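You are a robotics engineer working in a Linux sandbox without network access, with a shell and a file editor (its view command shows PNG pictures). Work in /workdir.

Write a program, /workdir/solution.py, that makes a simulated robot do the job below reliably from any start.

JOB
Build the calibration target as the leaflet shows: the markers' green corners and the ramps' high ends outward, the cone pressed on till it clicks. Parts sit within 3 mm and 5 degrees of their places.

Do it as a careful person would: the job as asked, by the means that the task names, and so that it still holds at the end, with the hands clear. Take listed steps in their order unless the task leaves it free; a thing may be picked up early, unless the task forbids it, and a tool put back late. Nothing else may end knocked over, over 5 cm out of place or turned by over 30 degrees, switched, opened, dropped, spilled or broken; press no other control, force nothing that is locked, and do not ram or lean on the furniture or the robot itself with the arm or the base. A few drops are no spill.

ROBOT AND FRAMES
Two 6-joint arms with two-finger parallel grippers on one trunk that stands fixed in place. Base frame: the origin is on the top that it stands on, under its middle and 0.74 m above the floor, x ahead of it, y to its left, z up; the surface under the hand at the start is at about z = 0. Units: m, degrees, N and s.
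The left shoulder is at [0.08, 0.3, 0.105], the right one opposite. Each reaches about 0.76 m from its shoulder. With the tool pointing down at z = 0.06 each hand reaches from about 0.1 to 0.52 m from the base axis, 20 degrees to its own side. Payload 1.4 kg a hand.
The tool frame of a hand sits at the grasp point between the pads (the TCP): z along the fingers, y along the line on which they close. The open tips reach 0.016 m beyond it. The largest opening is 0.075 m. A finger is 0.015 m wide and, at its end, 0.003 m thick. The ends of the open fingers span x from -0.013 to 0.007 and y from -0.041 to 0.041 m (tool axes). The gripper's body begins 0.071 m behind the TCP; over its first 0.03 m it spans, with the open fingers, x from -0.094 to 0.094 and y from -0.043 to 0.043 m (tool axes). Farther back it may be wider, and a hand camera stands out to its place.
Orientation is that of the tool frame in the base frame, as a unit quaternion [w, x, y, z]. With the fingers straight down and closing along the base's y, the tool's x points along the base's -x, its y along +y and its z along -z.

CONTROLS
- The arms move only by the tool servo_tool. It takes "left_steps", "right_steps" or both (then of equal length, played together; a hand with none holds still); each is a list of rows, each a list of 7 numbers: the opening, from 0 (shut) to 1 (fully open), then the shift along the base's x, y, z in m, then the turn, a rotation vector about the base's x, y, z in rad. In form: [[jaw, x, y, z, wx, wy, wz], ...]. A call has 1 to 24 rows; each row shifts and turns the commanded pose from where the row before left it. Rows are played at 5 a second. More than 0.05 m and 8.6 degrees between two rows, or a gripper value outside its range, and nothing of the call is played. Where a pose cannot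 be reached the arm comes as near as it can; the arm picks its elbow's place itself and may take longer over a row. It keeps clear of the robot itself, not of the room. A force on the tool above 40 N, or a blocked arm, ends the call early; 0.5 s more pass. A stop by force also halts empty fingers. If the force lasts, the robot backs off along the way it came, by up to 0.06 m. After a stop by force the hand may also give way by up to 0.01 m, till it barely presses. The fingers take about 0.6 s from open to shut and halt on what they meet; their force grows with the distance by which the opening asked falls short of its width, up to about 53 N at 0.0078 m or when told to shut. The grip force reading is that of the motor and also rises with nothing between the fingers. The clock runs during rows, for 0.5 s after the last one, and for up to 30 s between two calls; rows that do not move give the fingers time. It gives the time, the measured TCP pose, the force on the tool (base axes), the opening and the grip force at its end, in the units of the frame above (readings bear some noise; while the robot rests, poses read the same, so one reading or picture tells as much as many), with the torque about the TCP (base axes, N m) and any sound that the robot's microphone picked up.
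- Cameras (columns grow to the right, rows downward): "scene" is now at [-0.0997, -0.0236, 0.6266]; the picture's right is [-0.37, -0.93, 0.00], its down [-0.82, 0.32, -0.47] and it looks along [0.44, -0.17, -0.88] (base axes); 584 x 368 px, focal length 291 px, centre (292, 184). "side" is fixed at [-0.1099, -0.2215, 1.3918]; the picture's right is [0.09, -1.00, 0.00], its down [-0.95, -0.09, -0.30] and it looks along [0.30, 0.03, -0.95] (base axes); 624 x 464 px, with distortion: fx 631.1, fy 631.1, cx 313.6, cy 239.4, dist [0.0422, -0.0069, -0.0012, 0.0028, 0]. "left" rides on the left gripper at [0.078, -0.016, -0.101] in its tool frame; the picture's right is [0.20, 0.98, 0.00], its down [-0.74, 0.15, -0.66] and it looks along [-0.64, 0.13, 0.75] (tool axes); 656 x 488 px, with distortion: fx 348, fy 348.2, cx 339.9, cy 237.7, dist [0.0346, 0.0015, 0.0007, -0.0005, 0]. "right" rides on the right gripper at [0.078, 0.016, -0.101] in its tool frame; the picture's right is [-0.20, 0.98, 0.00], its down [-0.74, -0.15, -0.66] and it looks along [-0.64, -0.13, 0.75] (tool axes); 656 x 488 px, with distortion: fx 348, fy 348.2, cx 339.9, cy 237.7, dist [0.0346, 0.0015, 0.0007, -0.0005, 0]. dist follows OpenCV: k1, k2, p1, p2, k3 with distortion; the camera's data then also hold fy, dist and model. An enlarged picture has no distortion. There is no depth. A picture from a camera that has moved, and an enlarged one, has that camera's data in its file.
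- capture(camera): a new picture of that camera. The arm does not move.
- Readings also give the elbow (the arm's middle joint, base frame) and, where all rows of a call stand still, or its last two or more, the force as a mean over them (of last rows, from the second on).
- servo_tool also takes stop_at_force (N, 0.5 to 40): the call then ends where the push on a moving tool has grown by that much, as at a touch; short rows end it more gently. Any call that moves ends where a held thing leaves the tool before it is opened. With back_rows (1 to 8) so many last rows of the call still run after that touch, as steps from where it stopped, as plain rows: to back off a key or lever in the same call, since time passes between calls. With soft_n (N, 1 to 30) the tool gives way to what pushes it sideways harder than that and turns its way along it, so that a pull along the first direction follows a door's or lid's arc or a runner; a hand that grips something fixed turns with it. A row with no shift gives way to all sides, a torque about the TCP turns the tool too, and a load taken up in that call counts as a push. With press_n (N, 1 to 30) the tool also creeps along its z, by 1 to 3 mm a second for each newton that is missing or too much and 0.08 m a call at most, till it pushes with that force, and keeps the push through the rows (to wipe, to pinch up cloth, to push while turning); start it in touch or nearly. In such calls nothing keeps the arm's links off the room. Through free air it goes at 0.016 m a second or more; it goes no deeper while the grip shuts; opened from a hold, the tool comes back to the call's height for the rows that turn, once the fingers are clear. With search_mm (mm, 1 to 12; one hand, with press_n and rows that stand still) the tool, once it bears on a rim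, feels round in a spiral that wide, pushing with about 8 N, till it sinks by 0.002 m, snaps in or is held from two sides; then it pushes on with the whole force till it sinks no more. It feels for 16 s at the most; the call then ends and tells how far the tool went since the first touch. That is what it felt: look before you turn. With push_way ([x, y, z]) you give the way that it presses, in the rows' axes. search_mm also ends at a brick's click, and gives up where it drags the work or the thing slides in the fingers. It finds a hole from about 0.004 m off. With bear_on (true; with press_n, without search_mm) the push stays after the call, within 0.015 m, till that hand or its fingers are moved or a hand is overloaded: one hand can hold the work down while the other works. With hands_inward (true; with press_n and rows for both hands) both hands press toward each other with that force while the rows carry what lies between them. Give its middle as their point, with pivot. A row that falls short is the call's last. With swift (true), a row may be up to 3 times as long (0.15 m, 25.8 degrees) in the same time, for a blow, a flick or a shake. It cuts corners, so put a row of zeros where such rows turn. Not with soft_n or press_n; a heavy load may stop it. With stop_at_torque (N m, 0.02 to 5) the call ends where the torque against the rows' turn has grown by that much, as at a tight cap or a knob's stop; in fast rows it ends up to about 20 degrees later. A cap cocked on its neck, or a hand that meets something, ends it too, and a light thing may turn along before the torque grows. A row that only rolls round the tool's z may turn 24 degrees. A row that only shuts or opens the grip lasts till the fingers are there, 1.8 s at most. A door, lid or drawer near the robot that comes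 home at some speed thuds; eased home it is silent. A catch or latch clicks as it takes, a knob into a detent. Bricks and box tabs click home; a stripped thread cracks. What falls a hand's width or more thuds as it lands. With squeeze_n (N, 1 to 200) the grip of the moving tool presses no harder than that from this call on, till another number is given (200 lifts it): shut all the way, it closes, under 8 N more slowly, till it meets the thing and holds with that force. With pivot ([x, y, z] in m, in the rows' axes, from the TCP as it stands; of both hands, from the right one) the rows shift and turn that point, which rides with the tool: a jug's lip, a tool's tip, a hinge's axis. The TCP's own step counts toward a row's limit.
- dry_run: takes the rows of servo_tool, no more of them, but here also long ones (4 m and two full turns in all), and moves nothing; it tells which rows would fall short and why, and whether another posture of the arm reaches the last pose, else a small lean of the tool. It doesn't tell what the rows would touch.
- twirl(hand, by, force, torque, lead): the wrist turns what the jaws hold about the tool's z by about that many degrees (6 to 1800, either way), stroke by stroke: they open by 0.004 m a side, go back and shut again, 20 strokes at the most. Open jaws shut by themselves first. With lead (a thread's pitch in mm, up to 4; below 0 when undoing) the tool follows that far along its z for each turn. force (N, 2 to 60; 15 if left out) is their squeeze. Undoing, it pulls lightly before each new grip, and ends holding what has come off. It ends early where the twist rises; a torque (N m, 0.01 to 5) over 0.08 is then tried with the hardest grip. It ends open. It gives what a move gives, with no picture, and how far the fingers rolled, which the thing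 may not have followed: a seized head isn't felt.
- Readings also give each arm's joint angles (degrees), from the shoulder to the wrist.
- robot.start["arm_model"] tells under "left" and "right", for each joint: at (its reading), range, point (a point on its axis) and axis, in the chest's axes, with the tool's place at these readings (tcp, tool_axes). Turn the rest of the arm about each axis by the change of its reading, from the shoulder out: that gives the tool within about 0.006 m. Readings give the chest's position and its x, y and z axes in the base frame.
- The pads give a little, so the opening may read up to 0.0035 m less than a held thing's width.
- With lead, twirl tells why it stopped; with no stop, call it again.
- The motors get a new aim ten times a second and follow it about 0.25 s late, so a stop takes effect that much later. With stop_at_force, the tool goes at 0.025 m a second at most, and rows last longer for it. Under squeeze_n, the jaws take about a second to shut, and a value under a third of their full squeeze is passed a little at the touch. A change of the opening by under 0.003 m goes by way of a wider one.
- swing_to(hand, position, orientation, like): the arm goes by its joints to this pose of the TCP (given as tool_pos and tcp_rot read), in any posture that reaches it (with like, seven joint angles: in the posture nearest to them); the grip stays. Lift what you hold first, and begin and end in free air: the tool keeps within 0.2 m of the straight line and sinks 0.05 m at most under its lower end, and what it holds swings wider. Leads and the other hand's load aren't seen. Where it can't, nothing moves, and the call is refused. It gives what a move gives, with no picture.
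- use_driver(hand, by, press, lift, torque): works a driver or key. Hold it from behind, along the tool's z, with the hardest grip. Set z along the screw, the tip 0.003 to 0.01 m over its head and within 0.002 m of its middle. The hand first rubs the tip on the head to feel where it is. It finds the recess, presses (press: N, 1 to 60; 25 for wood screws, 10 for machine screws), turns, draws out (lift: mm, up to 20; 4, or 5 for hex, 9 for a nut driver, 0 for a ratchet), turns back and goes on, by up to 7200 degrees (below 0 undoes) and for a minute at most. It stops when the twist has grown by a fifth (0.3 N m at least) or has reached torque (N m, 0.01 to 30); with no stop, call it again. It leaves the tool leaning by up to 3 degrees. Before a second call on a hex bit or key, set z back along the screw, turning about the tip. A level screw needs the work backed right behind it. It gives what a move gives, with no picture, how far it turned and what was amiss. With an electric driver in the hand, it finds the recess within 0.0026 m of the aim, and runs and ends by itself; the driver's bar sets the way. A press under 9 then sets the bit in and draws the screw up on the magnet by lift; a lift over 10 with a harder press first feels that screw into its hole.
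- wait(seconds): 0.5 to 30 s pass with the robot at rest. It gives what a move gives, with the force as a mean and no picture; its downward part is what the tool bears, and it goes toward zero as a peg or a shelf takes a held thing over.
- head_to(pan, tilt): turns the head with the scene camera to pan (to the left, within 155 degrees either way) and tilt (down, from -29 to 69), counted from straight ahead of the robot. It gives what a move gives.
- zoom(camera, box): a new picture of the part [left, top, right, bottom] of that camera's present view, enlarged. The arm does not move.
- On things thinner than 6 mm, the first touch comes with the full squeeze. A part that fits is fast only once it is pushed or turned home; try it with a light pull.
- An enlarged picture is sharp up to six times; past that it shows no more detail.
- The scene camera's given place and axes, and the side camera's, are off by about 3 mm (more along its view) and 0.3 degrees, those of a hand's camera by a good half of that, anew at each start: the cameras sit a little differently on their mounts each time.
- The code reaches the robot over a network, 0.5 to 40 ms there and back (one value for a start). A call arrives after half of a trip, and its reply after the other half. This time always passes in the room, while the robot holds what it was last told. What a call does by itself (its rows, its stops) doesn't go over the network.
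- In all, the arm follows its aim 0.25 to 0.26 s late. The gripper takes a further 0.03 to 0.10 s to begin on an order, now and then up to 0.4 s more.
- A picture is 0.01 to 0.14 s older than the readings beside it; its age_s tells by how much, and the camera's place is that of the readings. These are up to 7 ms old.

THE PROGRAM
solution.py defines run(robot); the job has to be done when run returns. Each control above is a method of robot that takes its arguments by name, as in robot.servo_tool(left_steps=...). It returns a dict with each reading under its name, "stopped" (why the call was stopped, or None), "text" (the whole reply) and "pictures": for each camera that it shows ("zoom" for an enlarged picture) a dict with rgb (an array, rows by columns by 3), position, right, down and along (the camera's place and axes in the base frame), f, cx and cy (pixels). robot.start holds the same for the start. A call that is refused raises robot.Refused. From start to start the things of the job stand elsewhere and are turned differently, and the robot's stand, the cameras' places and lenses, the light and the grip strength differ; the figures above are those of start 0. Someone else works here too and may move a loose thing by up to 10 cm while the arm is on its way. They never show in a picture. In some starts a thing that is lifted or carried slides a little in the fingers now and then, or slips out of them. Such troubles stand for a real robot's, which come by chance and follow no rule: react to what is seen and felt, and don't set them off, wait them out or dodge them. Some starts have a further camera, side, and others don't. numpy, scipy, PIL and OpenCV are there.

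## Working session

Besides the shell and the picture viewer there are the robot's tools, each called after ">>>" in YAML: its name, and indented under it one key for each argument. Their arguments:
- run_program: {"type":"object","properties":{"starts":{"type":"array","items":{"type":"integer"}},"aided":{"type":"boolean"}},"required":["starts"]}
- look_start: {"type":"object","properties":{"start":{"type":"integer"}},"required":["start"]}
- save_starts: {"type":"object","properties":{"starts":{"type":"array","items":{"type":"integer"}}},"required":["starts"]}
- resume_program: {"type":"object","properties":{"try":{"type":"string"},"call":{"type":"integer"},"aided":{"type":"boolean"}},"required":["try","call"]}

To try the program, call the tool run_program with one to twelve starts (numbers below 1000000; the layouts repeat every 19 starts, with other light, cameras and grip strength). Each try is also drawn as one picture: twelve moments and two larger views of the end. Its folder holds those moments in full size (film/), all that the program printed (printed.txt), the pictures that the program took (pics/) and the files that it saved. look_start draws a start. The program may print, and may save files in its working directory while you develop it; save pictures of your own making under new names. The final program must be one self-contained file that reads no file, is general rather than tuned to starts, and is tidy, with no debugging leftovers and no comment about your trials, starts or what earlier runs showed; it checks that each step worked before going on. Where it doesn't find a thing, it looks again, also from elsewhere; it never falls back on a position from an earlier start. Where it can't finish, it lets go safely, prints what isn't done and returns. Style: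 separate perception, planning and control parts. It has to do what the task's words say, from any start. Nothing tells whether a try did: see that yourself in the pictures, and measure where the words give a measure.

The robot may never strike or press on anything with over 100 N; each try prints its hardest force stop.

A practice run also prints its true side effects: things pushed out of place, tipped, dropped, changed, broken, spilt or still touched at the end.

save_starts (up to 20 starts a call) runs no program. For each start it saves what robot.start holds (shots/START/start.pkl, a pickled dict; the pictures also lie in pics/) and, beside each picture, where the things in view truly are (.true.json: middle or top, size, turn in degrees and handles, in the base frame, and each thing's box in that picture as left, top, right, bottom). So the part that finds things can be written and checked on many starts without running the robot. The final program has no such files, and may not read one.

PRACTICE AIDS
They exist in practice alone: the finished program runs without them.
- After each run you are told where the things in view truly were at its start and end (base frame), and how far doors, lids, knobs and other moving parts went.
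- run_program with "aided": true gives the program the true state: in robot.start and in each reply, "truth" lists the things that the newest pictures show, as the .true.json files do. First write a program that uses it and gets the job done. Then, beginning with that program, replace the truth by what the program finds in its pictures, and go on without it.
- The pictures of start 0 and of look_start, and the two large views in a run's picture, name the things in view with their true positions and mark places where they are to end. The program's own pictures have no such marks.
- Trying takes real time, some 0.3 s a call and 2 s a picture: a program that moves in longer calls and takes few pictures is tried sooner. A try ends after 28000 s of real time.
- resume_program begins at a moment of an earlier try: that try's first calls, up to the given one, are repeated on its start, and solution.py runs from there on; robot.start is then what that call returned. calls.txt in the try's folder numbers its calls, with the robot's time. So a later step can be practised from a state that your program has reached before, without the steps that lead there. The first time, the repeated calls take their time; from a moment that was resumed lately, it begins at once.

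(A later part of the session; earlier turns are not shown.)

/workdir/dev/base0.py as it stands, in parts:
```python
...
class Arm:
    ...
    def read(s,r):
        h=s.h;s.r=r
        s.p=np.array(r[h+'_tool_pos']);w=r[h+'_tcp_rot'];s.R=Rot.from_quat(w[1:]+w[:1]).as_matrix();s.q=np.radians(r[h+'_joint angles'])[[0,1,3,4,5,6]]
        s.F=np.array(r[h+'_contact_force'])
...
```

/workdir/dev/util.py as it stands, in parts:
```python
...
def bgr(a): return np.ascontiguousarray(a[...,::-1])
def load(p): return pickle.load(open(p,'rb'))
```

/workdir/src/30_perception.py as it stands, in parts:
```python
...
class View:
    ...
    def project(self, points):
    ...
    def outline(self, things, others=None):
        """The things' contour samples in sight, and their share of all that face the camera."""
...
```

```bash
cd /workdir && cat src/20_kit.py
```

```text
# ======================================================================================
# The kit: shapes of the things, and where the leaflet puts the parts
# ======================================================================================

# A way to hold a part: at `height` on its axis, `width` across, with the fingertips no lower
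# than `floor`; `yaws` are the allowed turns of the tool about the axis (None: any).
Hold = namedtuple("Hold", "height width floor yaws")


def hold(height, width, floor, yaws=None):
    return Hold(height * MM, width * MM, floor * MM, yaws)


class Kind:
    """The shape and colours of a thing. A part's origin is in the face on which it sits."""

    def __init__(self, name, solids, marks=NO_EDGES, paint=None, symmetry=360, holds=(), depth=0):
        self.name, self.solids, self.marks = name, solids, marks
        self.symmetry = symmetry * DEG      # the turn that maps it onto itself; 0 if it is round
        self.holds = holds
        self.depth = depth * MM             # how far it slides into or onto its seat
        self.corners = np.vstack([solid.corners for solid in solids])
        self.centre = (self.corners.min(0) + self.corners.max(0)) / 2
        self.radius = norm(self.corners - self.centre).max()
        self.top = self.corners[:, 2].max()
        self.swatches, self.colours = NO_EDGES, np.array([], str)
        if paint:
            self.skin = np.vstack([solid.skin(max(3 * MM, self.radius / 30)) for solid in solids])
            colours = np.array([paint(*point / MM) for point in self.skin[:, :3]])
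            chosen = np.hstack([thinned(np.flatnonzero(colours == c), 70) for c in np.unique(colours)])
            self.swatches, self.colours = self.skin[chosen], colours[chosen]


class Thing:
    def __init__(self, kind, pose):
        self.kind, self.pose = kind, pose

    @property
    def centre(self):
        return apply(self.pose, self.kind.centre)

    def placed(self, samples):
        return np.c_[apply(self.pose, samples[:, :3]), samples[:, 3:] @ self.pose[:3, :3].T]

    def contour(self, eye):
        eye = apply(inverse(self.pose), eye)
        return self.placed(np.vstack([s.contour(eye) for s in self.kind.solids] + [self.kind.marks]))

    def hides(self, eye, points, margin):
        back = inverse(self.pose)
        eye, points = apply(back, eye), apply(back, points)
        return np.any([solid.hides(eye, points, margin) for solid in self.kind.solids], 0)


def thinned(items, count):
    return items[np.linspace(0, len(items) - 1, min(count, len(items))).astype(int)]


def plain(colour):
    return lambda x, y, z: colour


PITCH, PLATE_TOP = 58 * MM, 26 * MM


def make_plate():
    """The base plate; its orange stripe runs along the front (-x) edge."""
    marks = [loop(rectangle(3.9 * MM, 86 * MM, [-81.9 * MM, 0, PLATE_TOP]), 3 * MM)]
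    for row, column in itertools.product((-1, 0, 1), (-2, -1, 0, 1, 2)):
        centre = np.array([row * PITCH, column * PITCH, PLATE_TOP])
        if abs(column) == 2:
            marks.append(loop(rectangle(7.27 * MM, 7.27 * MM, centre)))
        elif row or not column:
            marks.append(circle(5.08 * MM, centre, 24))
    return Kind("base plate", [slab(87.3, 145.7, PLATE_TOP / MM, 6)], np.vstack(marks),
                lambda x, y, z: "orange" if -85 < x < -79 and abs(y) < 84 and z > 25 else "grey")


def make_leaflet():
    """The easel; its origin is under the middle of the sheet's lower edge, and it leans to +x."""
    def on_sheet(y, up):
        return np.array([149 * up, y, 4 + 260 * up]) * MM
    sheet = np.array([on_sheet(y, up) for y, up in ((210, 0), (-210, 0), (-210, 1), (210, 1))])
    feet = rectangle(98, 210, [98, 0, 0]) * MM
    rules = [line(on_sheet(y, 0.04), on_sheet(y, 0.88), 8 * MM) for y in (-101, 0, 101)]
    return Kind("leaflet", [Solid(np.vstack([sheet, feet]), loop(sheet, 5 * MM))], np.vstack(rules))


def make_tray(name, half_x, half_y):
    return Kind(name, [slab(half_x, half_y, 18, 5)], symmetry=90 if half_x == half_y else 180)


def make_post(colour, ball):
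    solids = [Turned(4.7, -12, 4.7, 0, ()), Turned(15.25, 0, 15.25, 4.2),
              Turned(7, 4.2, 7, ball - 10, ()), Ball(12.5, ball)]
    return Kind(colour + " ball post", solids, symmetry=0, holds=[hold(ball, 25, ball - 16)], depth=12,
                paint=lambda x, y, z: colour if z < ball - 11 else "grey")


def make_disc(size, radius, depth):
    bore = np.vstack([circle(6.1 * MM, z * MM * EZ, 24) for z in (0, 12)])
    return Kind(size + " step disc", [Turned(radius - 0.25, 0, radius - 0.25, 12)], bore, plain("grey"),
                symmetry=0, holds=[hold(7, 2 * radius, 2)], depth=depth)


def make_marker():
    """A corner marker; its green corner is at +x, +y."""
    def paint(x, y, z):
        return "green" if z > 0 and min(x, y) > 1 and x + y > 19 else "grey"
    c = 17.85
    print_lines = [(-c, 0, c, 0), (0, -c, 0, c), (c, c, 0, c), (c, c, c, 0), (-c, -c, 0, -c),
                   (-c, -c, -c, 0), (c, 0.7, 0.7, c)]
    marks = [line(np.r_[ends[:2], 13.85] * MM, np.r_[ends[2:], 13.85] * MM, MM) for ends in print_lines]
    return Kind("corner marker", [box(18.85, 18.85, 0, 13.85), box(6.8, 6.8, -11, 0)], np.vstack(marks),
                paint, holds=[hold(8, 38, 2.5, (0, 90, 180, 270))], depth=11)


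def make_ramp():
    """A ramp block; its high end is at +x."""
    foot = rectangle(18.83, 13.76, 0)
    slope = foot + np.where(foot[:, :1] > 0, 31.4, 9.9) * EZ
    return Kind("ramp block", [block(foot, slope), box(6.8, 6.8, -11, 0)], paint=plain("teal"),
                holds=[hold(12, 28, 3, (0, 180))], depth=11)


PLATE, LEAFLET = make_plate(), make_leaflet()
TRAYS = [make_tray("post tray", 55, 90), make_tray("block tray", 65, 100), make_tray("spindle stand", 25, 25)]
SPINDLE = Kind("spindle", [Turned(4.7, -12, 4.7, 0, ()), Turned(11.93, 0, 11.93, 3.6),
                           Turned(5.93, 3.6, 5.93, 50.2, (1,)), Turned(5.93, 50.2, 4.15, 52.2, (1,))],
               paint=plain("grey"), symmetry=0, holds=[hold(36, 12, 18)], depth=12)
LARGE_DISC, MEDIUM_DISC, SMALL_DISC = make_disc("large", 28, 48), make_disc("medium", 22, 36), make_disc("small", 16, 24)
CONE = Kind("cone", [Turned(10.7, 0, 10.7, 12.2), Turned(10.7, 12.2, 0.6, 32, ())], paint=plain("orange"),
            symmetry=0, holds=[hold(7.5, 22, 2.5)], depth=12)
TALL_POST, MEDIUM_POST, SHORT_POST = make_post("red", 70.4), make_post("blue", 50.4), make_post("yellow", 30.4)
MARKER, RAMP = make_marker(), make_ramp()


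class Seat:
    """A part's place on the plate: row (+1 is the back), column (+ is left), height and turn."""

    def __init__(self, kind, row=0, column=0, height=0, yaw=0):
        self.kind = kind
        self.name = f"{kind.name} at row {row}, column {column}"
        self.on_plate = pose_of([row * PITCH, column * PITCH, PLATE_TOP + height * MM], rot(EZ * yaw * DEG))


# The leaflet's steps in their order; within a step the order is free.
STEPS = [
    [Seat(SPINDLE)],
    [Seat(LARGE_DISC, height=4)],
    [Seat(MEDIUM_DISC, height=16)],
    [Seat(SMALL_DISC, height=28)],
    [Seat(CONE, height=40)],
    [Seat(TALL_POST, 1, -1), Seat(SHORT_POST, -1, -1), Seat(MEDIUM_POST, 1, 0),
     Seat(TALL_POST, 1, 1), Seat(SHORT_POST, -1, 0), Seat(MEDIUM_POST, -1, 1)],
    [Seat(MARKER, 1, 2, yaw=0), Seat(MARKER, -1, 2, yaw=90), Seat(RAMP, 0, 2, yaw=90),
     Seat(MARKER, 1, -2, yaw=270), Seat(MARKER, -1, -2, yaw=180), Seat(RAMP, 0, -2, yaw=270)],
]
PART_KINDS = [seat.kind for step in STEPS for seat in step]


FULL_OPENING = 75 * MM
TIP = 15.5 * MM         # how far the fingertips reach beyond the tool's origin


def make_finger(side):
    """A finger of the shut gripper in the tool frame, from its cross sections (mm)."""
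    sections = [np.array([(front, inner, z), (front, outer, z), (back, outer, z), (back, inner, z)])
                * [MM, side * MM, MM] for z, front, back, inner, outer in (
                    (14.8, 6.2, -5.9, -0.17, 2.67), (-12.2, 6.4, -29, 0.54, 7.37),
                    (-42, 7.1, -60, 3.35, 19.24), (-50, 7.1, -74, 3.5, 24), (-60, 7.1, -94, 3.5, 24))]
    solids = [Solid(np.vstack([a, b]), np.vstack([line(p, q, 1.5 * MM) for p, q in zip(a, b)]) if k < 2 else NO_EDGES)
              for k, (a, b) in enumerate(zip(sections, sections[1:]))]
    return Kind("finger", solids, loop(sections[0], 0.7 * MM))


FINGERS = {side: make_finger(side) for side in (1, -1)}
PALM = Kind("palm", [box(51, 43, -88, -62, x=-44)])


def fingers_at(tool, opening):
    return [Thing(kind, tool @ pose_of(side * opening / 2 * EY)) for side, kind in FINGERS.items()]
```

```bash
cd /workdir && cat src/30_perception.py
```

```text
# ======================================================================================
# Perception: the shapes' edges and colours are matched to the pictures
# ======================================================================================

HUES = {"red": (-20, 11), "orange": (11, 35), "yellow": (35, 65), "green": (95, 158),
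        "teal": (158, 200), "blue": (200, 255)}
DIRECTIONS = 8

# The outcome of a match: the motion found, its covariance, the share of the edges and of the
# colours that the picture confirms, and the share of the outline that was in sight.
Match = namedtuple("Match", "step cov edges colours seen")


def quality(match):
    return match.edges * match.colours * min(1, 0.4 + match.seen)


class View:
    """A picture with the lens and the pose of its camera."""

    def __init__(self, picture):
        self.rgb = picture["rgb"]
        self.image = cv2.GaussianBlur(16 * np.sqrt(self.rgb.astype(np.float32) + 10), (0, 0), 0.8)
        axes = np.c_[picture["right"], picture["down"], picture["along"]]
        self.pose = pose_of(picture["position"], rot(rotvec(axes)))
        self.focal = np.array([picture["f"], picture.get("fy", picture["f"])])
        self.middle = np.array([picture["cx"], picture["cy"]]) - 0.5
        self.distortion = picture.get("dist")
        self.size = np.array(self.rgb.shape[1::-1])
        self.maps = {}

    @property
    def eye(self):
        return self.pose[:3, 3]

    def scale_at(self, point):
        """Pixels per metre at a point."""
        return self.focal[0] / max((point - self.eye) @ self.pose[:3, 2], 0.05)

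    def project(self, points):
        local = (points - self.eye) @ self.pose[:3, :3]
        depth = np.maximum(local[..., 2], 1e-3)
        x, y = local[..., 0] / depth, local[..., 1] / depth
        if self.distortion is not None:
            k1, k2, p1, p2, k3 = self.distortion
            r = np.minimum(x * x + y * y, 2.5)
            gain = 1 + r * (k1 + r * (k2 + r * k3)) + 2 * np.clip(p1 * y + p2 * x, -0.1, 0.1)
            x, y = x * gain + p2 * r, y * gain + p1 * r
        return np.stack([x, y], -1) * self.focal + self.middle

    def contains(self, pixels):
        return ((pixels > 3) & (pixels < self.size - 4)).all(-1)

    def index(self, pixels):
        """Rows and columns of pixels; those outside fall on the border."""
        whole = np.clip(pixels + 0.5, 0, self.size - 1).astype(np.int32)
        return whole[..., 1], whole[..., 0]

    def flatten(self, contour):
        """Pixels and picture normals of contour samples."""
        pixels = self.project(contour[:, :3])
        along = unit(self.project(contour[:, :3] + 1e-4 * contour[:, 3:]) - pixels)
        return pixels, along[:, ::-1] * [-1, 1]

    def unhidden(self, points, things, margin):
        free = np.ones(len(points), bool)
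        for thing in things:
            if free.any():
                free[free] = ~thing.hides(self.eye, points[free], margin)
        return free

    def outline(self, things, others=None):
        """The things' contour samples in sight, and their share of all that face the camera."""
        contour = np.vstack([thing.contour(self.eye) for thing in things])
        contour = contour[self.unhidden(contour[:, :3], things, -0.2 * MM)]
        if others is None:
            return contour, 1.0
        in_sight = self.in_sight(contour[:, :3], others)
        return contour[in_sight], in_sight.mean()

    def in_sight(self, points, others):
        free = self.contains(self.project(points))
        nearer = points + 6 * MM * unit(self.eye - points)
        free[free] = self.unhidden(nearer[free], others, 0.8 * MM)
        return free

    def swatches(self, things, others=None):
        """Surface points of the things that are in sight, and their colours."""
        samples = np.vstack([thing.placed(thing.kind.swatches) for thing in things])
        colours = np.hstack([thing.kind.colours for thing in things])
        points = samples[:, :3]
        chosen = (unit(self.eye - points) * samples[:, 3:]).sum(1) > 0.3
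        chosen[chosen] = self.unhidden(points[chosen], things, -0.2 * MM)
        if others is not None:
            chosen[chosen] = self.in_sight(points[chosen], others)
        return points[chosen], colours[chosen]

    def colour_map(self, colour, slack):
        """Where the picture has this colour within `slack` pixels."""
        if "hsv" not in self.maps:
            self.maps["hsv"] = cv2.cvtColor(cv2.blur(self.rgb, (3, 3)), cv2.COLOR_RGB2HSV)
        if (colour, slack) not in self.maps:
            hue, saturation, value = cv2.split(self.maps["hsv"])
            if colour == "grey":
                found = (saturation < 90) | (value < 40)
            else:
                low, high = HUES[colour]
                found = ((2 * hue.astype(np.int16) - low) % 360 < high - low) & (saturation > 95) & (value > 30)
            self.maps[colour, slack] = grown(found.astype(np.uint8), slack)
        return self.maps[colour, slack]

    def edge_maps(self, slack, blank=None):
        """For each direction of the normal, how clear an edge lies within `slack` pixels (0 to 255)."""
        if "edges" not in self.maps:
            gx, gy = [cv2.Sobel(self.image, -1, *order, scale=1 / 8) for order in ((1, 0), (0, 1))]
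            xx, yy, xy = [cv2.transform(p, np.ones((1, 3))) for p in (gx * gx, gy * gy, gx * gy)]
            slopes = [np.sqrt(np.abs(float(np.cos(a) ** 2) * xx + float(np.sin(a) ** 2) * yy + float(np.sin(2 * a)) * xy))
                      for a in np.arange(DIRECTIONS) * np.pi / DIRECTIONS]
            self.maps["edges"] = []
            for k, slope in enumerate(slopes):
                clear = np.maximum(slope - 1.5 * slopes[k - DIRECTIONS // 2], 0) ** 2
                self.maps["edges"].append((255 * clear / (clear + 16)).astype(np.uint8))
        keep = 1 if blank is None else 1 - blank
        return np.array([cv2.blur(grown(edges * keep, slack), (slack | 1,) * 2) for edges in self.maps["edges"]])

    def edges_near(self, pixels, normals, reach):
        """Offsets along each normal of its four clearest edges, and how clear they are (0 to 1)."""
        offsets = np.arange(-reach - 2, reach + 3.0)
        across = pixels[:, None] + offsets[:, None] * normals[:, None]
        strips = [np.float32(across + side * (normals[:, ::-1] * [1, -1])[:, None]) for side in (-1.5, 0, 1.5)]
        a, b, c = [cv2.remap(self.image, s, None, cv2.INTER_LINEAR, borderMode=cv2.BORDER_REPLICATE) for s in strips]
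        profile = (a + b + c) / 3
        slope = norm(profile[:, 2:] - profile[:, :-2]) / 2
        before, here, after = slope[:, :-2], slope[:, 1:-1], slope[:, 2:]
        strength = np.where((here >= before) & (here > after), np.maximum(here - norm(c - a)[:, 2:-2] / 2, 0), 0)
        peak = np.clip(0.5 * (after - before) / np.maximum(2 * here - before - after, 1e-6), -0.5, 0.5)
        best = np.argsort(-strength, 1)[:, :4]
        strength = np.take_along_axis(strength, best, 1)
        clarity = strength ** 2 / (strength ** 2 + 6) * np.sqrt(strength / (strength[:, :1] + 1e-6))
        return np.take_along_axis(offsets[2:-2] + peak, best, 1), clarity

    def silhouettes(self, things, slack):
        """A mask of the pixels that the things cover."""
        mask = np.zeros(self.rgb.shape[:2], np.uint8)
        for thing in things:
            for solid in thing.kind.solids:
                pixels = np.clip(self.project(apply(thing.pose, solid.corners)), -2e4, 2e4)
                cv2.fillConvexPoly(mask, cv2.convexHull(np.int32(pixels + 0.5)), 1)
        return grown(mask, slack)


def grown(image, radius):
    """The local maximum within `radius` pixels, with an empty border."""
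    result = cv2.dilate(image, np.ones((2 * radius + 1,) * 2, np.uint8))
    result[[0, -1]] = 0
    result[:, [0, -1]] = 0
    return result


def moved(things, step, pivot):
    return [Thing(thing.kind, motion(step, pivot) @ thing.pose) for thing in things]


def colour_agreement(view, points, colours, slack):
    """Share of the points (... x n x 3) that show their colour, averaged over the colours."""
    rows, columns = view.index(view.project(points))
    shares = [view.colour_map(c, slack)[rows[..., colours == c], columns[..., colours == c]].mean(-1)
              for c in np.unique(colours) if (colours == c).sum() > 2]
    return np.mean(shares, 0) if shares else np.ones(points.shape[:-2])


def rough_scores(view, things, others, place, edge_maps, slack):
    """Scores many placings at once; `place` maps points (n x 3) to their copies (m x n x 3)."""
    contour = thinned(view.outline(things, others)[0], 90)
    if not len(contour):
        return np.zeros(len(place(np.zeros((1, 3)))))
    normals = view.flatten(contour)[1]
    direction = np.round(np.arctan2(normals[:, 1], normals[:, 0]) * DIRECTIONS / np.pi).astype(int) % DIRECTIONS
    rows, columns = view.index(view.project(place(contour[:, :3])))
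    points, colours = [thinned(a, 30) for a in view.swatches(things, others)]
    return edge_maps[direction, rows, columns].mean(1) / 255 * colour_agreement(view, place(points), colours, slack // 2)


def refine(view, things, others, pivot, cov, step, slack):
    """Moves the things as one, from `step` on, till their edges lie on the picture's.

    `cov` is the prior of the motion and `slack` how many pixels the start may be off.
    """
    prior = np.linalg.inv(cov)
    for reach in (2 * slack + 4, slack + 4, 4, 3):
        contour, seen = view.outline(moved(things, step, pivot), others)
        if len(contour) < 12:
            return Match(step, cov, 0.0, 0.0, 0.0)
        contour = thinned(contour, 900)
        points = contour[:, :3]
        pixels, normals = view.flatten(contour)
        offsets, clarity = view.edges_near(pixels, normals, reach)
        rate = np.stack([((view.project(points + 1e-5 * e) - pixels) * normals).sum(1) / 1e-5 for e in np.eye(3)], 1)
        jacobian = np.c_[rate, np.cross(points - pivot - step[:3], rate)]
        change, every = np.zeros(6), np.arange(len(points))
        for blur in np.geomspace(reach / 2, max(reach / 5, 0.9), 6):
            gaps = offsets - (jacobian @ change)[:, None]
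            weights = clarity * np.exp(-0.5 * (gaps / blur) ** 2)
            nearest = weights.argmax(1)
            gap, weight = gaps[every, nearest], weights[every, nearest]
            weighted = jacobian.T * weight / (2 * blur) ** 2
            information = weighted @ jacobian + prior
            change += np.linalg.solve(information, weighted @ gap - prior @ (step + change))
        step = np.r_[step[:3] + change[:3], rotvec(rot(change[3:]) @ rot(step[3:]))]
    colours = colour_agreement(view, *view.swatches(moved(things, step, pivot), others), 2)
    return Match(step, np.linalg.inv(information), weight.mean(), float(colours), seen)


def locate(view, things, others, pivot, cov, tries=4):
    """The motion, of prior covariance `cov`, that best lays the things on the picture."""
    steps = np.random.default_rng(0).standard_normal((1000 * tries, 6)) @ (1.2 * np.linalg.cholesky(cov)).T
    turns = Rotation.from_rotvec(steps[:, 3:]).as_matrix()

    def place(points, count=None):
        return (points - pivot) @ turns[:count].transpose(0, 2, 1) + pivot + steps[:count, None, :3]

    points = thinned(view.outline(things, others)[0], 40)[:, :3]
    if len(points) < 12:
        return Match(np.zeros(6), cov, 0.0, 0.0, 0.0)
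    slack = int(np.clip(np.median(norm(view.project(place(points, 50)) - view.project(points))) / 6, 1, 6))
    scores = rough_scores(view, things, others, place, view.edge_maps(slack), slack)
    starts = [np.zeros(6), *steps[np.argsort(-scores)[:tries]]]
    prior = np.linalg.inv(cov)
    matches = [refine(view, things, others, pivot, cov, start, slack) for start in starts]
    best = max(matches, key=lambda m: m.edges * m.colours - 0.002 * m.step @ prior @ m.step)
    return refine(view, things, others, pivot, cov, best.step, 1)


def ground_heights(xy, supports):
    heights = np.zeros(len(xy))
    for support in supports:
        heights = np.maximum(heights, support.kind.solids[0].top(xy, support.pose))
    return heights


def search(view, kind, region, supports, others, rests=(np.eye(4),), count=1):
    """Looks all over a region (x and y ranges) for a thing that lies in one of its resting poses.

    It may lie on the table or on one of the `supports`; the `others` are known already and may
    hide it. Gives (thing, match) for the best places, best first.
    """
    spacing = max(2.5 * MM, kind.radius / 22)
    xy = np.stack(np.meshgrid(*[np.arange(*span, spacing) for span in region]), -1).reshape(-1, 2)
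    spots = np.c_[xy, ground_heights(xy, supports)]
    spots = spots[view.contains(view.project(spots))]
    if not len(spots):
        return []
    scale = view.scale_at(spots.mean(0))
    slack = int(np.clip(round(0.6 * spacing * scale), 1, 8))
    blank = view.silhouettes(others, 1)
    for support in supports:
        for pixel in view.project(view.outline([support], [])[0][:, :3]):
            cv2.circle(blank, np.int32(pixel + 0.5).tolist(), int(2 * MM * scale), 1, -1)
    edge_maps = view.edge_maps(slack, blank)
    hues = [colour for colour in np.unique(kind.colours) if colour in HUES]
    clues = view.colour_map(hues[0], 0) * (1 - blank) if hues else np.uint8(edge_maps.max(0) > 110)
    spots = spots[grown(clues, int(kind.radius * scale))[view.index(view.project(spots))] > 0]

    cells = np.unique(np.floor(spots[:, :2] / max(0.1, 2 * kind.radius)), axis=0, return_inverse=True)[1].ravel()
    candidates = []
    for cell, rest in itertools.product(np.unique(cells), rests):
        group = spots[cells == cell]
        middle = group.mean(0)
        span = kind.symmetry if abs(rest[2, 2]) > 0.999 else 2 * np.pi
        for yaw in np.arange(0, span + 1e-6, min(10 * DEG, 1.5 * spacing / kind.radius)):
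            pose = pose_of(middle, rot(EZ * yaw)) @ rest
            scores = rough_scores(view, [Thing(kind, pose)], None,
                                  lambda points: points + (group - middle)[:, None], edge_maps, slack)
            for _ in range(count + 1):
                k = scores.argmax()
                candidates.append((scores[k], Thing(kind, shifted(pose, group[k] - middle))))
                scores[norm(group - group[k]) < 4 * spacing] = 0

    found, tried = [], []
    for score, thing in sorted(candidates, key=lambda c: -c[0]):
        if score < 0.1 or len(tried) >= 5 * count + 5:
            break
        if sum(norm(thing.centre - centre) < 4 * spacing for centre in tried) < 4:
            tried.append(thing.centre)
            freedom = spread([3 * spacing, 3 * spacing, 0.1 * MM], np.array([0.3, 0.3, 10]) * DEG)
            match = refine(view, [thing], supports + others, thing.centre, freedom, np.zeros(6), slack)
            found.append((moved([thing], match.step, thing.centre)[0], match))
    distinct = []
    for thing, match in sorted(found, key=lambda f: -quality(f[1])):
        if all(norm(thing.centre - other.centre) > 20 * MM for other, _ in distinct):
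            distinct.append((thing, match))
    return distinct


class HeadCamera:
    """The scene camera, with its pose corrected on the base plate."""

    def __init__(self, robot):
        self.robot = robot
        self.correction = np.eye(4)
        self.whole = None

    def turn_to(self, point):
        sight = point - self.robot.start["pictures"]["scene"]["position"]
        self.robot.head_to(pan=float(np.arctan2(sight[1], sight[0]) / DEG),
                           tilt=float(min(68, np.arctan2(-sight[2], norm(sight[:2])) / DEG)))
        self.whole = self.robot.capture(camera="scene")["pictures"]["scene"]
        return self.corrected(self.whole)

    def corrected(self, picture):
        view = View(picture)
        view.pose = view.pose @ self.correction
        return view

    def look(self, points, detail):
        """A view of the points with `detail` metres to a pixel, joined from enlarged pictures."""
        whole = self.corrected(self.whole)
        pixels = whole.project(points)
        zoom = np.clip(1 / (detail * whole.scale_at(points.mean(0))), 1.2, 6)
        tile = whole.size / zoom
        low = np.clip(np.minimum(pixels.min(0), (pixels.min(0) + pixels.max(0) - tile) / 2), 0, whole.size - tile)
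        high = np.clip(pixels.max(0), low + tile, whole.size)
        width, height = np.int32((high - low) * zoom)
        joined = np.zeros((height, width, 3), np.uint8)
        middle = (whole.middle + 0.5 - low) * zoom
        counts = np.ceil((high - low - tile) / (0.97 * tile) - 1e-6).astype(int) + 1
        for corner in itertools.product(*map(np.linspace, low, high - tile, counts)):
            piece = self.robot.zoom(camera="scene", box=np.r_[corner, corner + tile].tolist())["pictures"]["zoom"]
            gain = whole.focal[0] * zoom / piece["f"]
            offset = middle - 0.5 - gain * (np.array([piece["cx"], piece["cy"]]) - 0.5)
            warped = cv2.warpAffine(piece["rgb"], np.c_[gain * np.eye(2), offset], (width, height),
                                    flags=cv2.INTER_CUBIC, borderMode=cv2.BORDER_REPLICATE)
            left, top = np.int32((corner - low) * zoom * 1.005)
            joined[top:, left:] = warped[top:, left:]
        return self.corrected({**piece, "rgb": joined, "f": whole.focal[0] * zoom, "cx": middle[0], "cy": middle[1]})
```

```bash
cd /workdir && cat dev/base0.py dev/util.py dev/explore3.py dev/mont.py dev/an3.py dev/kin0.py; ls runs
```

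```text
import pickle,numpy as np,time,os
from scipy.spatial.transform import Rotation as Rot
np.set_printoptions(precision=4,suppress=True,linewidth=150)
def rv(v): return Rot.from_rotvec(v).as_matrix()
def lg(R): return Rot.from_matrix(R).as_rotvec()
D=np.diag([-1.,1,-1])
def Rz(d): return rv([0,0,np.radians(d)])
def Ry(d): return rv([0,np.radians(d),0])
class Kin:
    def __init__(s,m,chest):
        idx=[0,1,3,4,5,6]
        s.at=np.radians(m['at'])[idx]; s.lim=np.radians(m['range'])[idx]
        s.pt=np.array(m['point'])[idx]+chest; s.ax=np.array(m['axis'])[idx]; s.ax/=np.linalg.norm(s.ax,axis=1)[:,None]
        s.tcp=np.array(m['tcp'])+chest; s.R=Rot.from_matrix(np.array(m['tool_axes']).T).as_matrix()
    def fk(s,q):
        R=np.eye(3);t=np.zeros(3);P=[];A=[]
        for i in range(6):
            P.append(R@s.pt[i]+t);A.append(R@s.ax[i])
            Ri=rv(s.ax[i]*(q[i]-s.at[i]))
            t=R@(s.pt[i]-Ri@s.pt[i])+t;R=R@Ri
        return R@s.tcp+t,R@s.R,np.array(P),np.array(A)
    def ik(s,p,R,q):
        q=q.copy()
        for _ in range(60):
            p0,R0,P,A=s.fk(q)
            e=np.r_[p-p0,0.2*lg(R@R0.T)]
            if np.linalg.norm(e)<1e-5: break
            J=np.r_[np.cross(A,p0-P).T,0.2*A.T]
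            dq=np.linalg.solve(J.T@J+1e-5*np.eye(6),J.T@e)
            q=np.clip(q+dq*min(1,0.4/np.abs(dq).max()),s.lim[:,0],s.lim[:,1])
        return q,np.linalg.norm(e)
LOG=[]
class Arm:
    def __init__(s,robot,h):
        s.robot=robot;s.h=h;s.k=Kin(robot.start['arm_model'][h],np.array(robot.start['chest position']));s.jaw=1
        s.read(robot.start);s.cp,s.cR,s.cq=s.p,s.R,s.q
    def read(s,r):
        h=s.h;s.r=r
        s.p=np.array(r[h+'_tool_pos']);w=r[h+'_tcp_rot'];s.R=Rot.from_quat(w[1:]+w[:1]).as_matrix();s.q=np.radians(r[h+'_joint angles'])[[0,1,3,4,5,6]]
        s.F=np.array(r[h+'_contact_force'])
    def rows(s,rows,tag='',**kw):
        for i in range(0,len(rows),24):
            t0=time.time()
            r=s.robot.servo_tool(**{s.h+'_steps':[[float(x) for x in a] for a in rows[i:i+24]]},**kw)
            for a in rows[i:i+24]: s.cp=s.cp+a[1:4];s.cR=rv(a[4:])@s.cR
            s.cq=s.k.ik(s.cp,s.cR,s.cq)[0]
            s.read(r)
            LOG.append(dict(tag=tag,cp=s.cp,cR=s.cR,cq=s.cq,r=r,p=s.p,R=s.R,q=s.q,h=s.h,rt=time.time()-t0))
            extra={k:v for k,v in r.items() if not(k.startswith(('left_','right_','chest','head')) or k in('text','time','truth','pictures')) and v}
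            print(tag,'t',r['time'],'p',s.p,'e_mm',np.round((s.p-s.cp)*1e3,1),'dq',np.round(np.degrees(s.q-s.cq),1),'F',s.F,'w',r[s.h+'_grip_width'],r[s.h+'_grasp_force'],extra)
        return r
    def go(s,p,R,tag='',n=None,still=0,**kw):
        q,e=s.k.ik(np.array(p),R,s.cq)
        if e>1e-3: print('IK',e,p)
        n=n or int(max(np.abs(q-s.cq).max()/0.09,np.linalg.norm(p-s.cp)/0.03,np.linalg.norm(lg(R@s.cR.T))/0.11))+1
        rows=[];pp,RR=s.cp,s.cR
        for i in range(1,n+1):
            p1,R1=s.k.fk(s.cq+(q-s.cq)*i/n)[:2]
            rows.append(np.r_[s.jaw,p1-pp,lg(R1@RR.T)]);pp,RR=p1,R1
        rows+=[np.r_[s.jaw,np.zeros(6)]]*still
        return s.rows(rows,tag,**kw)
    def by(s,d,tag='',n=1,w=(0,0,0),still=0,**kw):
        return s.rows([np.r_[s.jaw,np.array(d)/n,np.array(w)/n]]*n+[np.r_[s.jaw,np.zeros(6)]]*still,tag,**kw)
    def pic(s,tag='',box=None):
        t0=time.time()
        r=s.robot.zoom(camera=s.h,box=box) if box else s.robot.capture(camera=s.h)
        pic=list(r['pictures'].values())[0]
        LOG.append(dict(tag=tag,pic=pic,p=s.p,R=s.R,q=s.q,cq=s.cq,h=s.h,keys=[k for k in r],truth=r.get('truth'),rt=time.time()-t0,w=s.r[s.h+'_grip_width']))
        return pic
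def look(robot,P,width,tag='',move=True,cam=[None]):
    P=np.array(P)
    if move:
        d=P-[-0.09,0,0.635]
        robot.head_to(pan=float(np.degrees(np.arctan2(P[1],P[0]+0.16))),tilt=float(min(69,np.degrees(np.arctan2(-d[2],np.hypot(*d[:2]))))))
        cam[0]=robot.capture(camera='scene')['pictures']['scene']
    c=cam[0];d=P-c['position'];z=d@c['along'];u=c['cx']+c['f']*(d@c['right'])/z;v=c['cy']+c['f']*(d@c['down'])/z
    w=max(c['f']*width/z,584/6)/2;h=w*368/584
    t0=time.time()
    r=robot.zoom(camera='scene',box=[u-w,v-h,u+w,v+h])
    LOG.append(dict(tag=tag,pic=r['pictures']['zoom'],h='scene',truth=r.get('truth'),rt=time.time()-t0))
def save(n='log.pkl'): pickle.dump(LOG,open(n,'wb'))
import sys,pickle,numpy as np,cv2
sys.path.insert(0,'/workdir/dev'); sys.path.insert(0,'/workdir')
from mont import mont
np.set_printoptions(precision=4,suppress=True,linewidth=170)
def proj(c,P):
    d=np.asarray(P)-c['position'];z=d@c['along'];x=d@c['right']/z;y=d@c['down']/z
    if 'dist' in c:
        k1,k2,p1,p2,k3=c['dist'];r=x*x+y*y;g=1+r*(k1+r*(k2+r*k3))
        x,y=x*g+2*p1*x*y+p2*(r+2*x*x),y*g+p1*(r+2*y*y)+2*p2*x*y
    return np.stack([c['cx']+c['f']*x,c['cy']+c.get('fy',c['f'])*y],-1)
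def ortho(c,x0,x1,y0,y1,z,res):
    X,Y=np.meshgrid(np.arange(x1,x0,-res),np.arange(y1,y0,-res),indexing='ij')
    uv=(proj(c,np.stack([X,Y,0*X+z],-1))-0.5).astype(np.float32)
    return cv2.remap(c['rgb'],uv[...,0],uv[...,1],cv2.INTER_CUBIC)
def bgr(a): return np.ascontiguousarray(a[...,::-1])
def load(p): return pickle.load(open(p,'rb'))
import pickle,builtins
def run(robot):
    a=B['Arm'](robot,'right');D=B['D'];Rz=B['Rz']
    if a.p[1]>-0.5: a.go([0.3,-0.3,0.15],D,'up')
    else: a.go([0.16,-0.58,0.15],D,'up')
    a.go([0.06-0.16,-0.3-0.277,0.15],Rz(-120)@D,'park')
    cam=HeadCamera(robot);cam.turn_to(np.array([0.38,-0.2,0.05]))
    P=np.array([(x,y,z) for x in(0.14,0.6) for y in(-0.68,0.3) for z in(0,0.03)])
    v=cam.look(P,0.75*MM)
    pickle.dump(dict(whole=cam.whole,mos={**cam.whole,'rgb':v.rgb,'f':v.focal[0],'cx':v.middle[0]+.5,'cy':v.middle[1]+.5},truth=robot.start.get('truth')),open('log.pkl','wb'))
import sys,cv2,numpy as np
def mont(files,out,cols=3,scale=1.0,labels=None,crop=None):
    ims=[]
    for i,f in enumerate(files):
        im=cv2.imread(f) if isinstance(f,str) else f
        if im is None: continue
        if crop: im=im[crop[1]:crop[3],crop[0]:crop[2]]
        im=cv2.resize(im,None,fx=scale,fy=scale,interpolation=cv2.INTER_AREA if scale<1 else cv2.INTER_CUBIC)
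        lab=labels[i] if labels else (f[-28:] if isinstance(f,str) else '')
        cv2.putText(im,lab,(3,12),0,0.4,(0,0,255),1)
        ims.append(im)
    h=max(i.shape[0] for i in ims);w=max(i.shape[1] for i in ims)
    rows=(len(ims)+cols-1)//cols
    M=np.zeros((rows*h,cols*w,3),np.uint8)
    for k,im in enumerate(ims):
        M[(k//cols)*h:(k//cols)*h+im.shape[0],(k%cols)*w:(k%cols)*w+im.shape[1]]=im
    cv2.imwrite(out,M)
if __name__=='__main__':
    mont(sys.argv[4:],sys.argv[1],int(sys.argv[2]),float(sys.argv[3]))
import sys; sys.path.insert(0,'dev')
from util import *
from fit0 import *
import fit0
from base0 import Kin
out=load('dev/an2.pkl')
def pl(**p):
    b=plate(**p);b.hides=lambda eye,P,margin=0: np.zeros(len(P),bool);return b
par=dict(pitch=58,h=24,hx=87.2,hy=145.7,rr=6,r=4.8,sq=7,ch=1.1,sx0=78.1,sx1=85.9,sy=86)
mk=lambda p,k:([pl(**p)],[])
free=[k for k in par if k not in('pitch','h')]
for s in out:
    D=[(l,v) for l,v,r in out[s] if l['h']!='scene' and v.score>0.55]
    bundle([(v,0) for l,v in D],mk,par,free,(3,3,2,2,2))
    S=load(f'shots/{s}/start.pkl');k=Kin(S['arm_model']['right'],np.array(S['chest position']))
    for name in ('off','off+mount+world','off+mount+world+back','off+mount+world+grav','off+mount+world+grav+back','off+mount+world+grav+back+lin'):
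        A=[];b=[];raw=[]
        for l,v in D:
            p,R,P,Ax=k.fk(l['q']);T=pose_of(l['p'],l['R']);e=step_between(T,v.pose@inverse(v.given)@T)
            J=np.r_[np.cross(Ax,p-P).T,Ax.T];cols=[J*DEG]
            if 'mount' in name: cols+=[np.kron(np.eye(2),R)*np.r_[[MM]*3,[0.1*DEG]*3],np.eye(6)[:,:3]*MM]
            if 'grav' in name:
                c=(P[5]+p)/2;cols.append((J*(np.cross(Ax,c-P)@-EZ))[:,1:5]*DEG*5)
            if 'back' in name: cols.append(J*np.clip((l['cq']-l['q'])/(0.3*DEG),-1,1)*DEG)
            if 'lin' in name: cols.append(J*(l['q']-np.radians([20,0,105,70,90,0]))*DEG)
            w=np.r_[[1/MM]*3,[1/(0.25*DEG)]*3]*(1 if l['tag']=='cal' else 0.3)
            A.append(np.hstack(cols)*w[:,None]);b.append(e*w);raw.append((np.hstack(cols),e))
        A=np.vstack(A);b=np.hstack(b);x=np.linalg.solve(A.T@A+np.eye(A.shape[1])/9,A.T@b)
        res=np.array([e-a@x for a,e in raw])/np.r_[[MM]*3,[DEG]*3]
        print(s,name,np.round(res[:23].std(0),2),np.round(res[24:].std(0),2))
        if 'grav+back' in name: print('    ',np.round(x,2))
import pickle,numpy as np
from scipy.spatial.transform import Rotation as Rot
np.set_printoptions(precision=4,suppress=True,linewidth=150)
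def rv(v): return Rot.from_rotvec(v).as_matrix()
class Kin:
    def __init__(s,m,chest):
        idx=[0,1,3,4,5,6]
        s.at=np.radians(m['at'])[idx]; s.lim=np.radians(m['range'])[idx]
        s.pt=np.array(m['point'])[idx]+chest; s.ax=np.array(m['axis'])[idx]; s.ax/=np.linalg.norm(s.ax,axis=1)[:,None]
        s.tcp=np.array(m['tcp'])+chest; s.R=Rot.from_matrix(np.array(m['tool_axes']).T).as_matrix()
    def fk(s,q):
        R=np.eye(3);t=np.zeros(3);P=[];A=[]
        for i in range(6):
            P.append(R@s.pt[i]+t);A.append(R@s.ax[i])
            Ri=rv(s.ax[i]*(q[i]-s.at[i]))
            t=R@(s.pt[i]-Ri@s.pt[i])+t;R=R@Ri
        return R@s.tcp+t,R@s.R,np.array(P),np.array(A)
    def ik(s,p,R,q):
        q=q.copy()
        for _ in range(60):
            p0,R0,P,A=s.fk(q)
            e=np.r_[p-p0,0.2*Rot.from_matrix(R@R0.T).as_rotvec()]
            if np.linalg.norm(e)<1e-5: break
            J=np.r_[np.cross(A,p0-P).T,0.2*A.T]
            dq=np.linalg.solve(J.T@J+1e-5*np.eye(6),J.T@e)
            q=np.clip(q+dq*min(1,0.4/np.abs(dq).max()),s.lim[:,0],s.lim[:,1])
        return q,np.linalg.norm(e)
if __name__=='__main__':
  for st in (0,2):
    S=pickle.load(open(f'shots/{st}/start.pkl','rb'))
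    for h in ('right','left'):
        k=Kin(S['arm_model'][h],np.array(S['chest position']))
        p,R,P,A=k.fk(np.radians([0,0,90,90,90,0]))
        print(S['chest position'],p,R.ravel(),'\n',P.ravel(),'\n',A.ravel())
  k=Kin(S['arm_model']['right'],np.array(S['chest position']))
  D=np.diag([-1.,1,-1])
  for tilt in (0,10,20,30,45):
    out=[]
    for r in np.arange(0.1,0.75,0.05):
        zs=[z for z in np.arange(0,0.35,0.01) if k.ik(np.array([0.06+r,-0.3,z]),rv([0,-np.radians(tilt),0])@D,np.radians([0,25,76,70,90,0]))[1]<1e-3]
        out.append(f"{r:.2f}:{min(zs):.2f}-{max(zs):.2f}" if zs else f"{r:.2f}:-")
    print(tilt,' '.join(out))
002_start0
003_start0
003_start10
003_start5
004_start0
004_start13
004_start15
004_start3
004_start5
004_start8
005_start21
005_start22
005_start25
005_start26
005_start27
005_start29
005_start31
005_start32
005_start33
005_start37
```

View /workdir/start0/pics/000_scene.png

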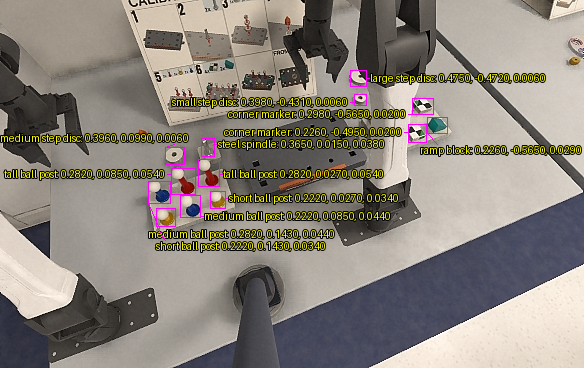

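```bash
cd /workdir && rm -f view/*.png && cat > dev/lib.py <<'EOF'
import glob,sys
sys.path.insert(0,'/workdir/dev')
from util import *
for _f in sorted(glob.glob('/workdir/src/*.py')):
    exec(compile(open(_f).read(),_f,'exec'),globals())
def draw(view,things,im=None,col=(0,255,0),others=None,k=1):
    if im is None:
        im=bgr(view.rgb).copy()
        if k!=1: im=cv2.resize(im,None,fx=k,fy=k,interpolation=cv2.INTER_CUBIC)
    for t in things:
        c=view.outline([t],others)[0]
        for p in (view.project(c[:,:3])+.5)*k-.5:
            x,y=int(round(p[0])),int(round(p[1]))
            if 0<=x<im.shape[1] and 0<=y<im.shape[0]: im[y,x]=col
    return im
EOF
python3 -c "
import sys;sys.path.insert(0,'dev')
from lib import *
for s in (21,27):
    L=load(f'runs/005_start{s}/log.pkl');print(L['mos']['rgb'].shape,L['mos']['f']);cv2.imwrite(f'view/m{s}.png',bgr(L['mos']['rgb']))
"; cat runs/005_start21/calls.txt | cut -c1-150
```

```text
(897, 1529, 3) 1055.7882372865422
(904, 1526, 3) 1055.801536472822
1 1.2 s servo_tool
2 5.9 s servo_tool
3 7.1 s head_to
4 7.1 s capture
5 7.1 s zoom
6 7.2 s zoom
7 7.3 s zoom
8 7.5 s zoom
9 7.5 s zoom
10 7.6 s zoom
11 7.7 s zoom
12 7.8 s zoom
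13 7.9 s zoom
```

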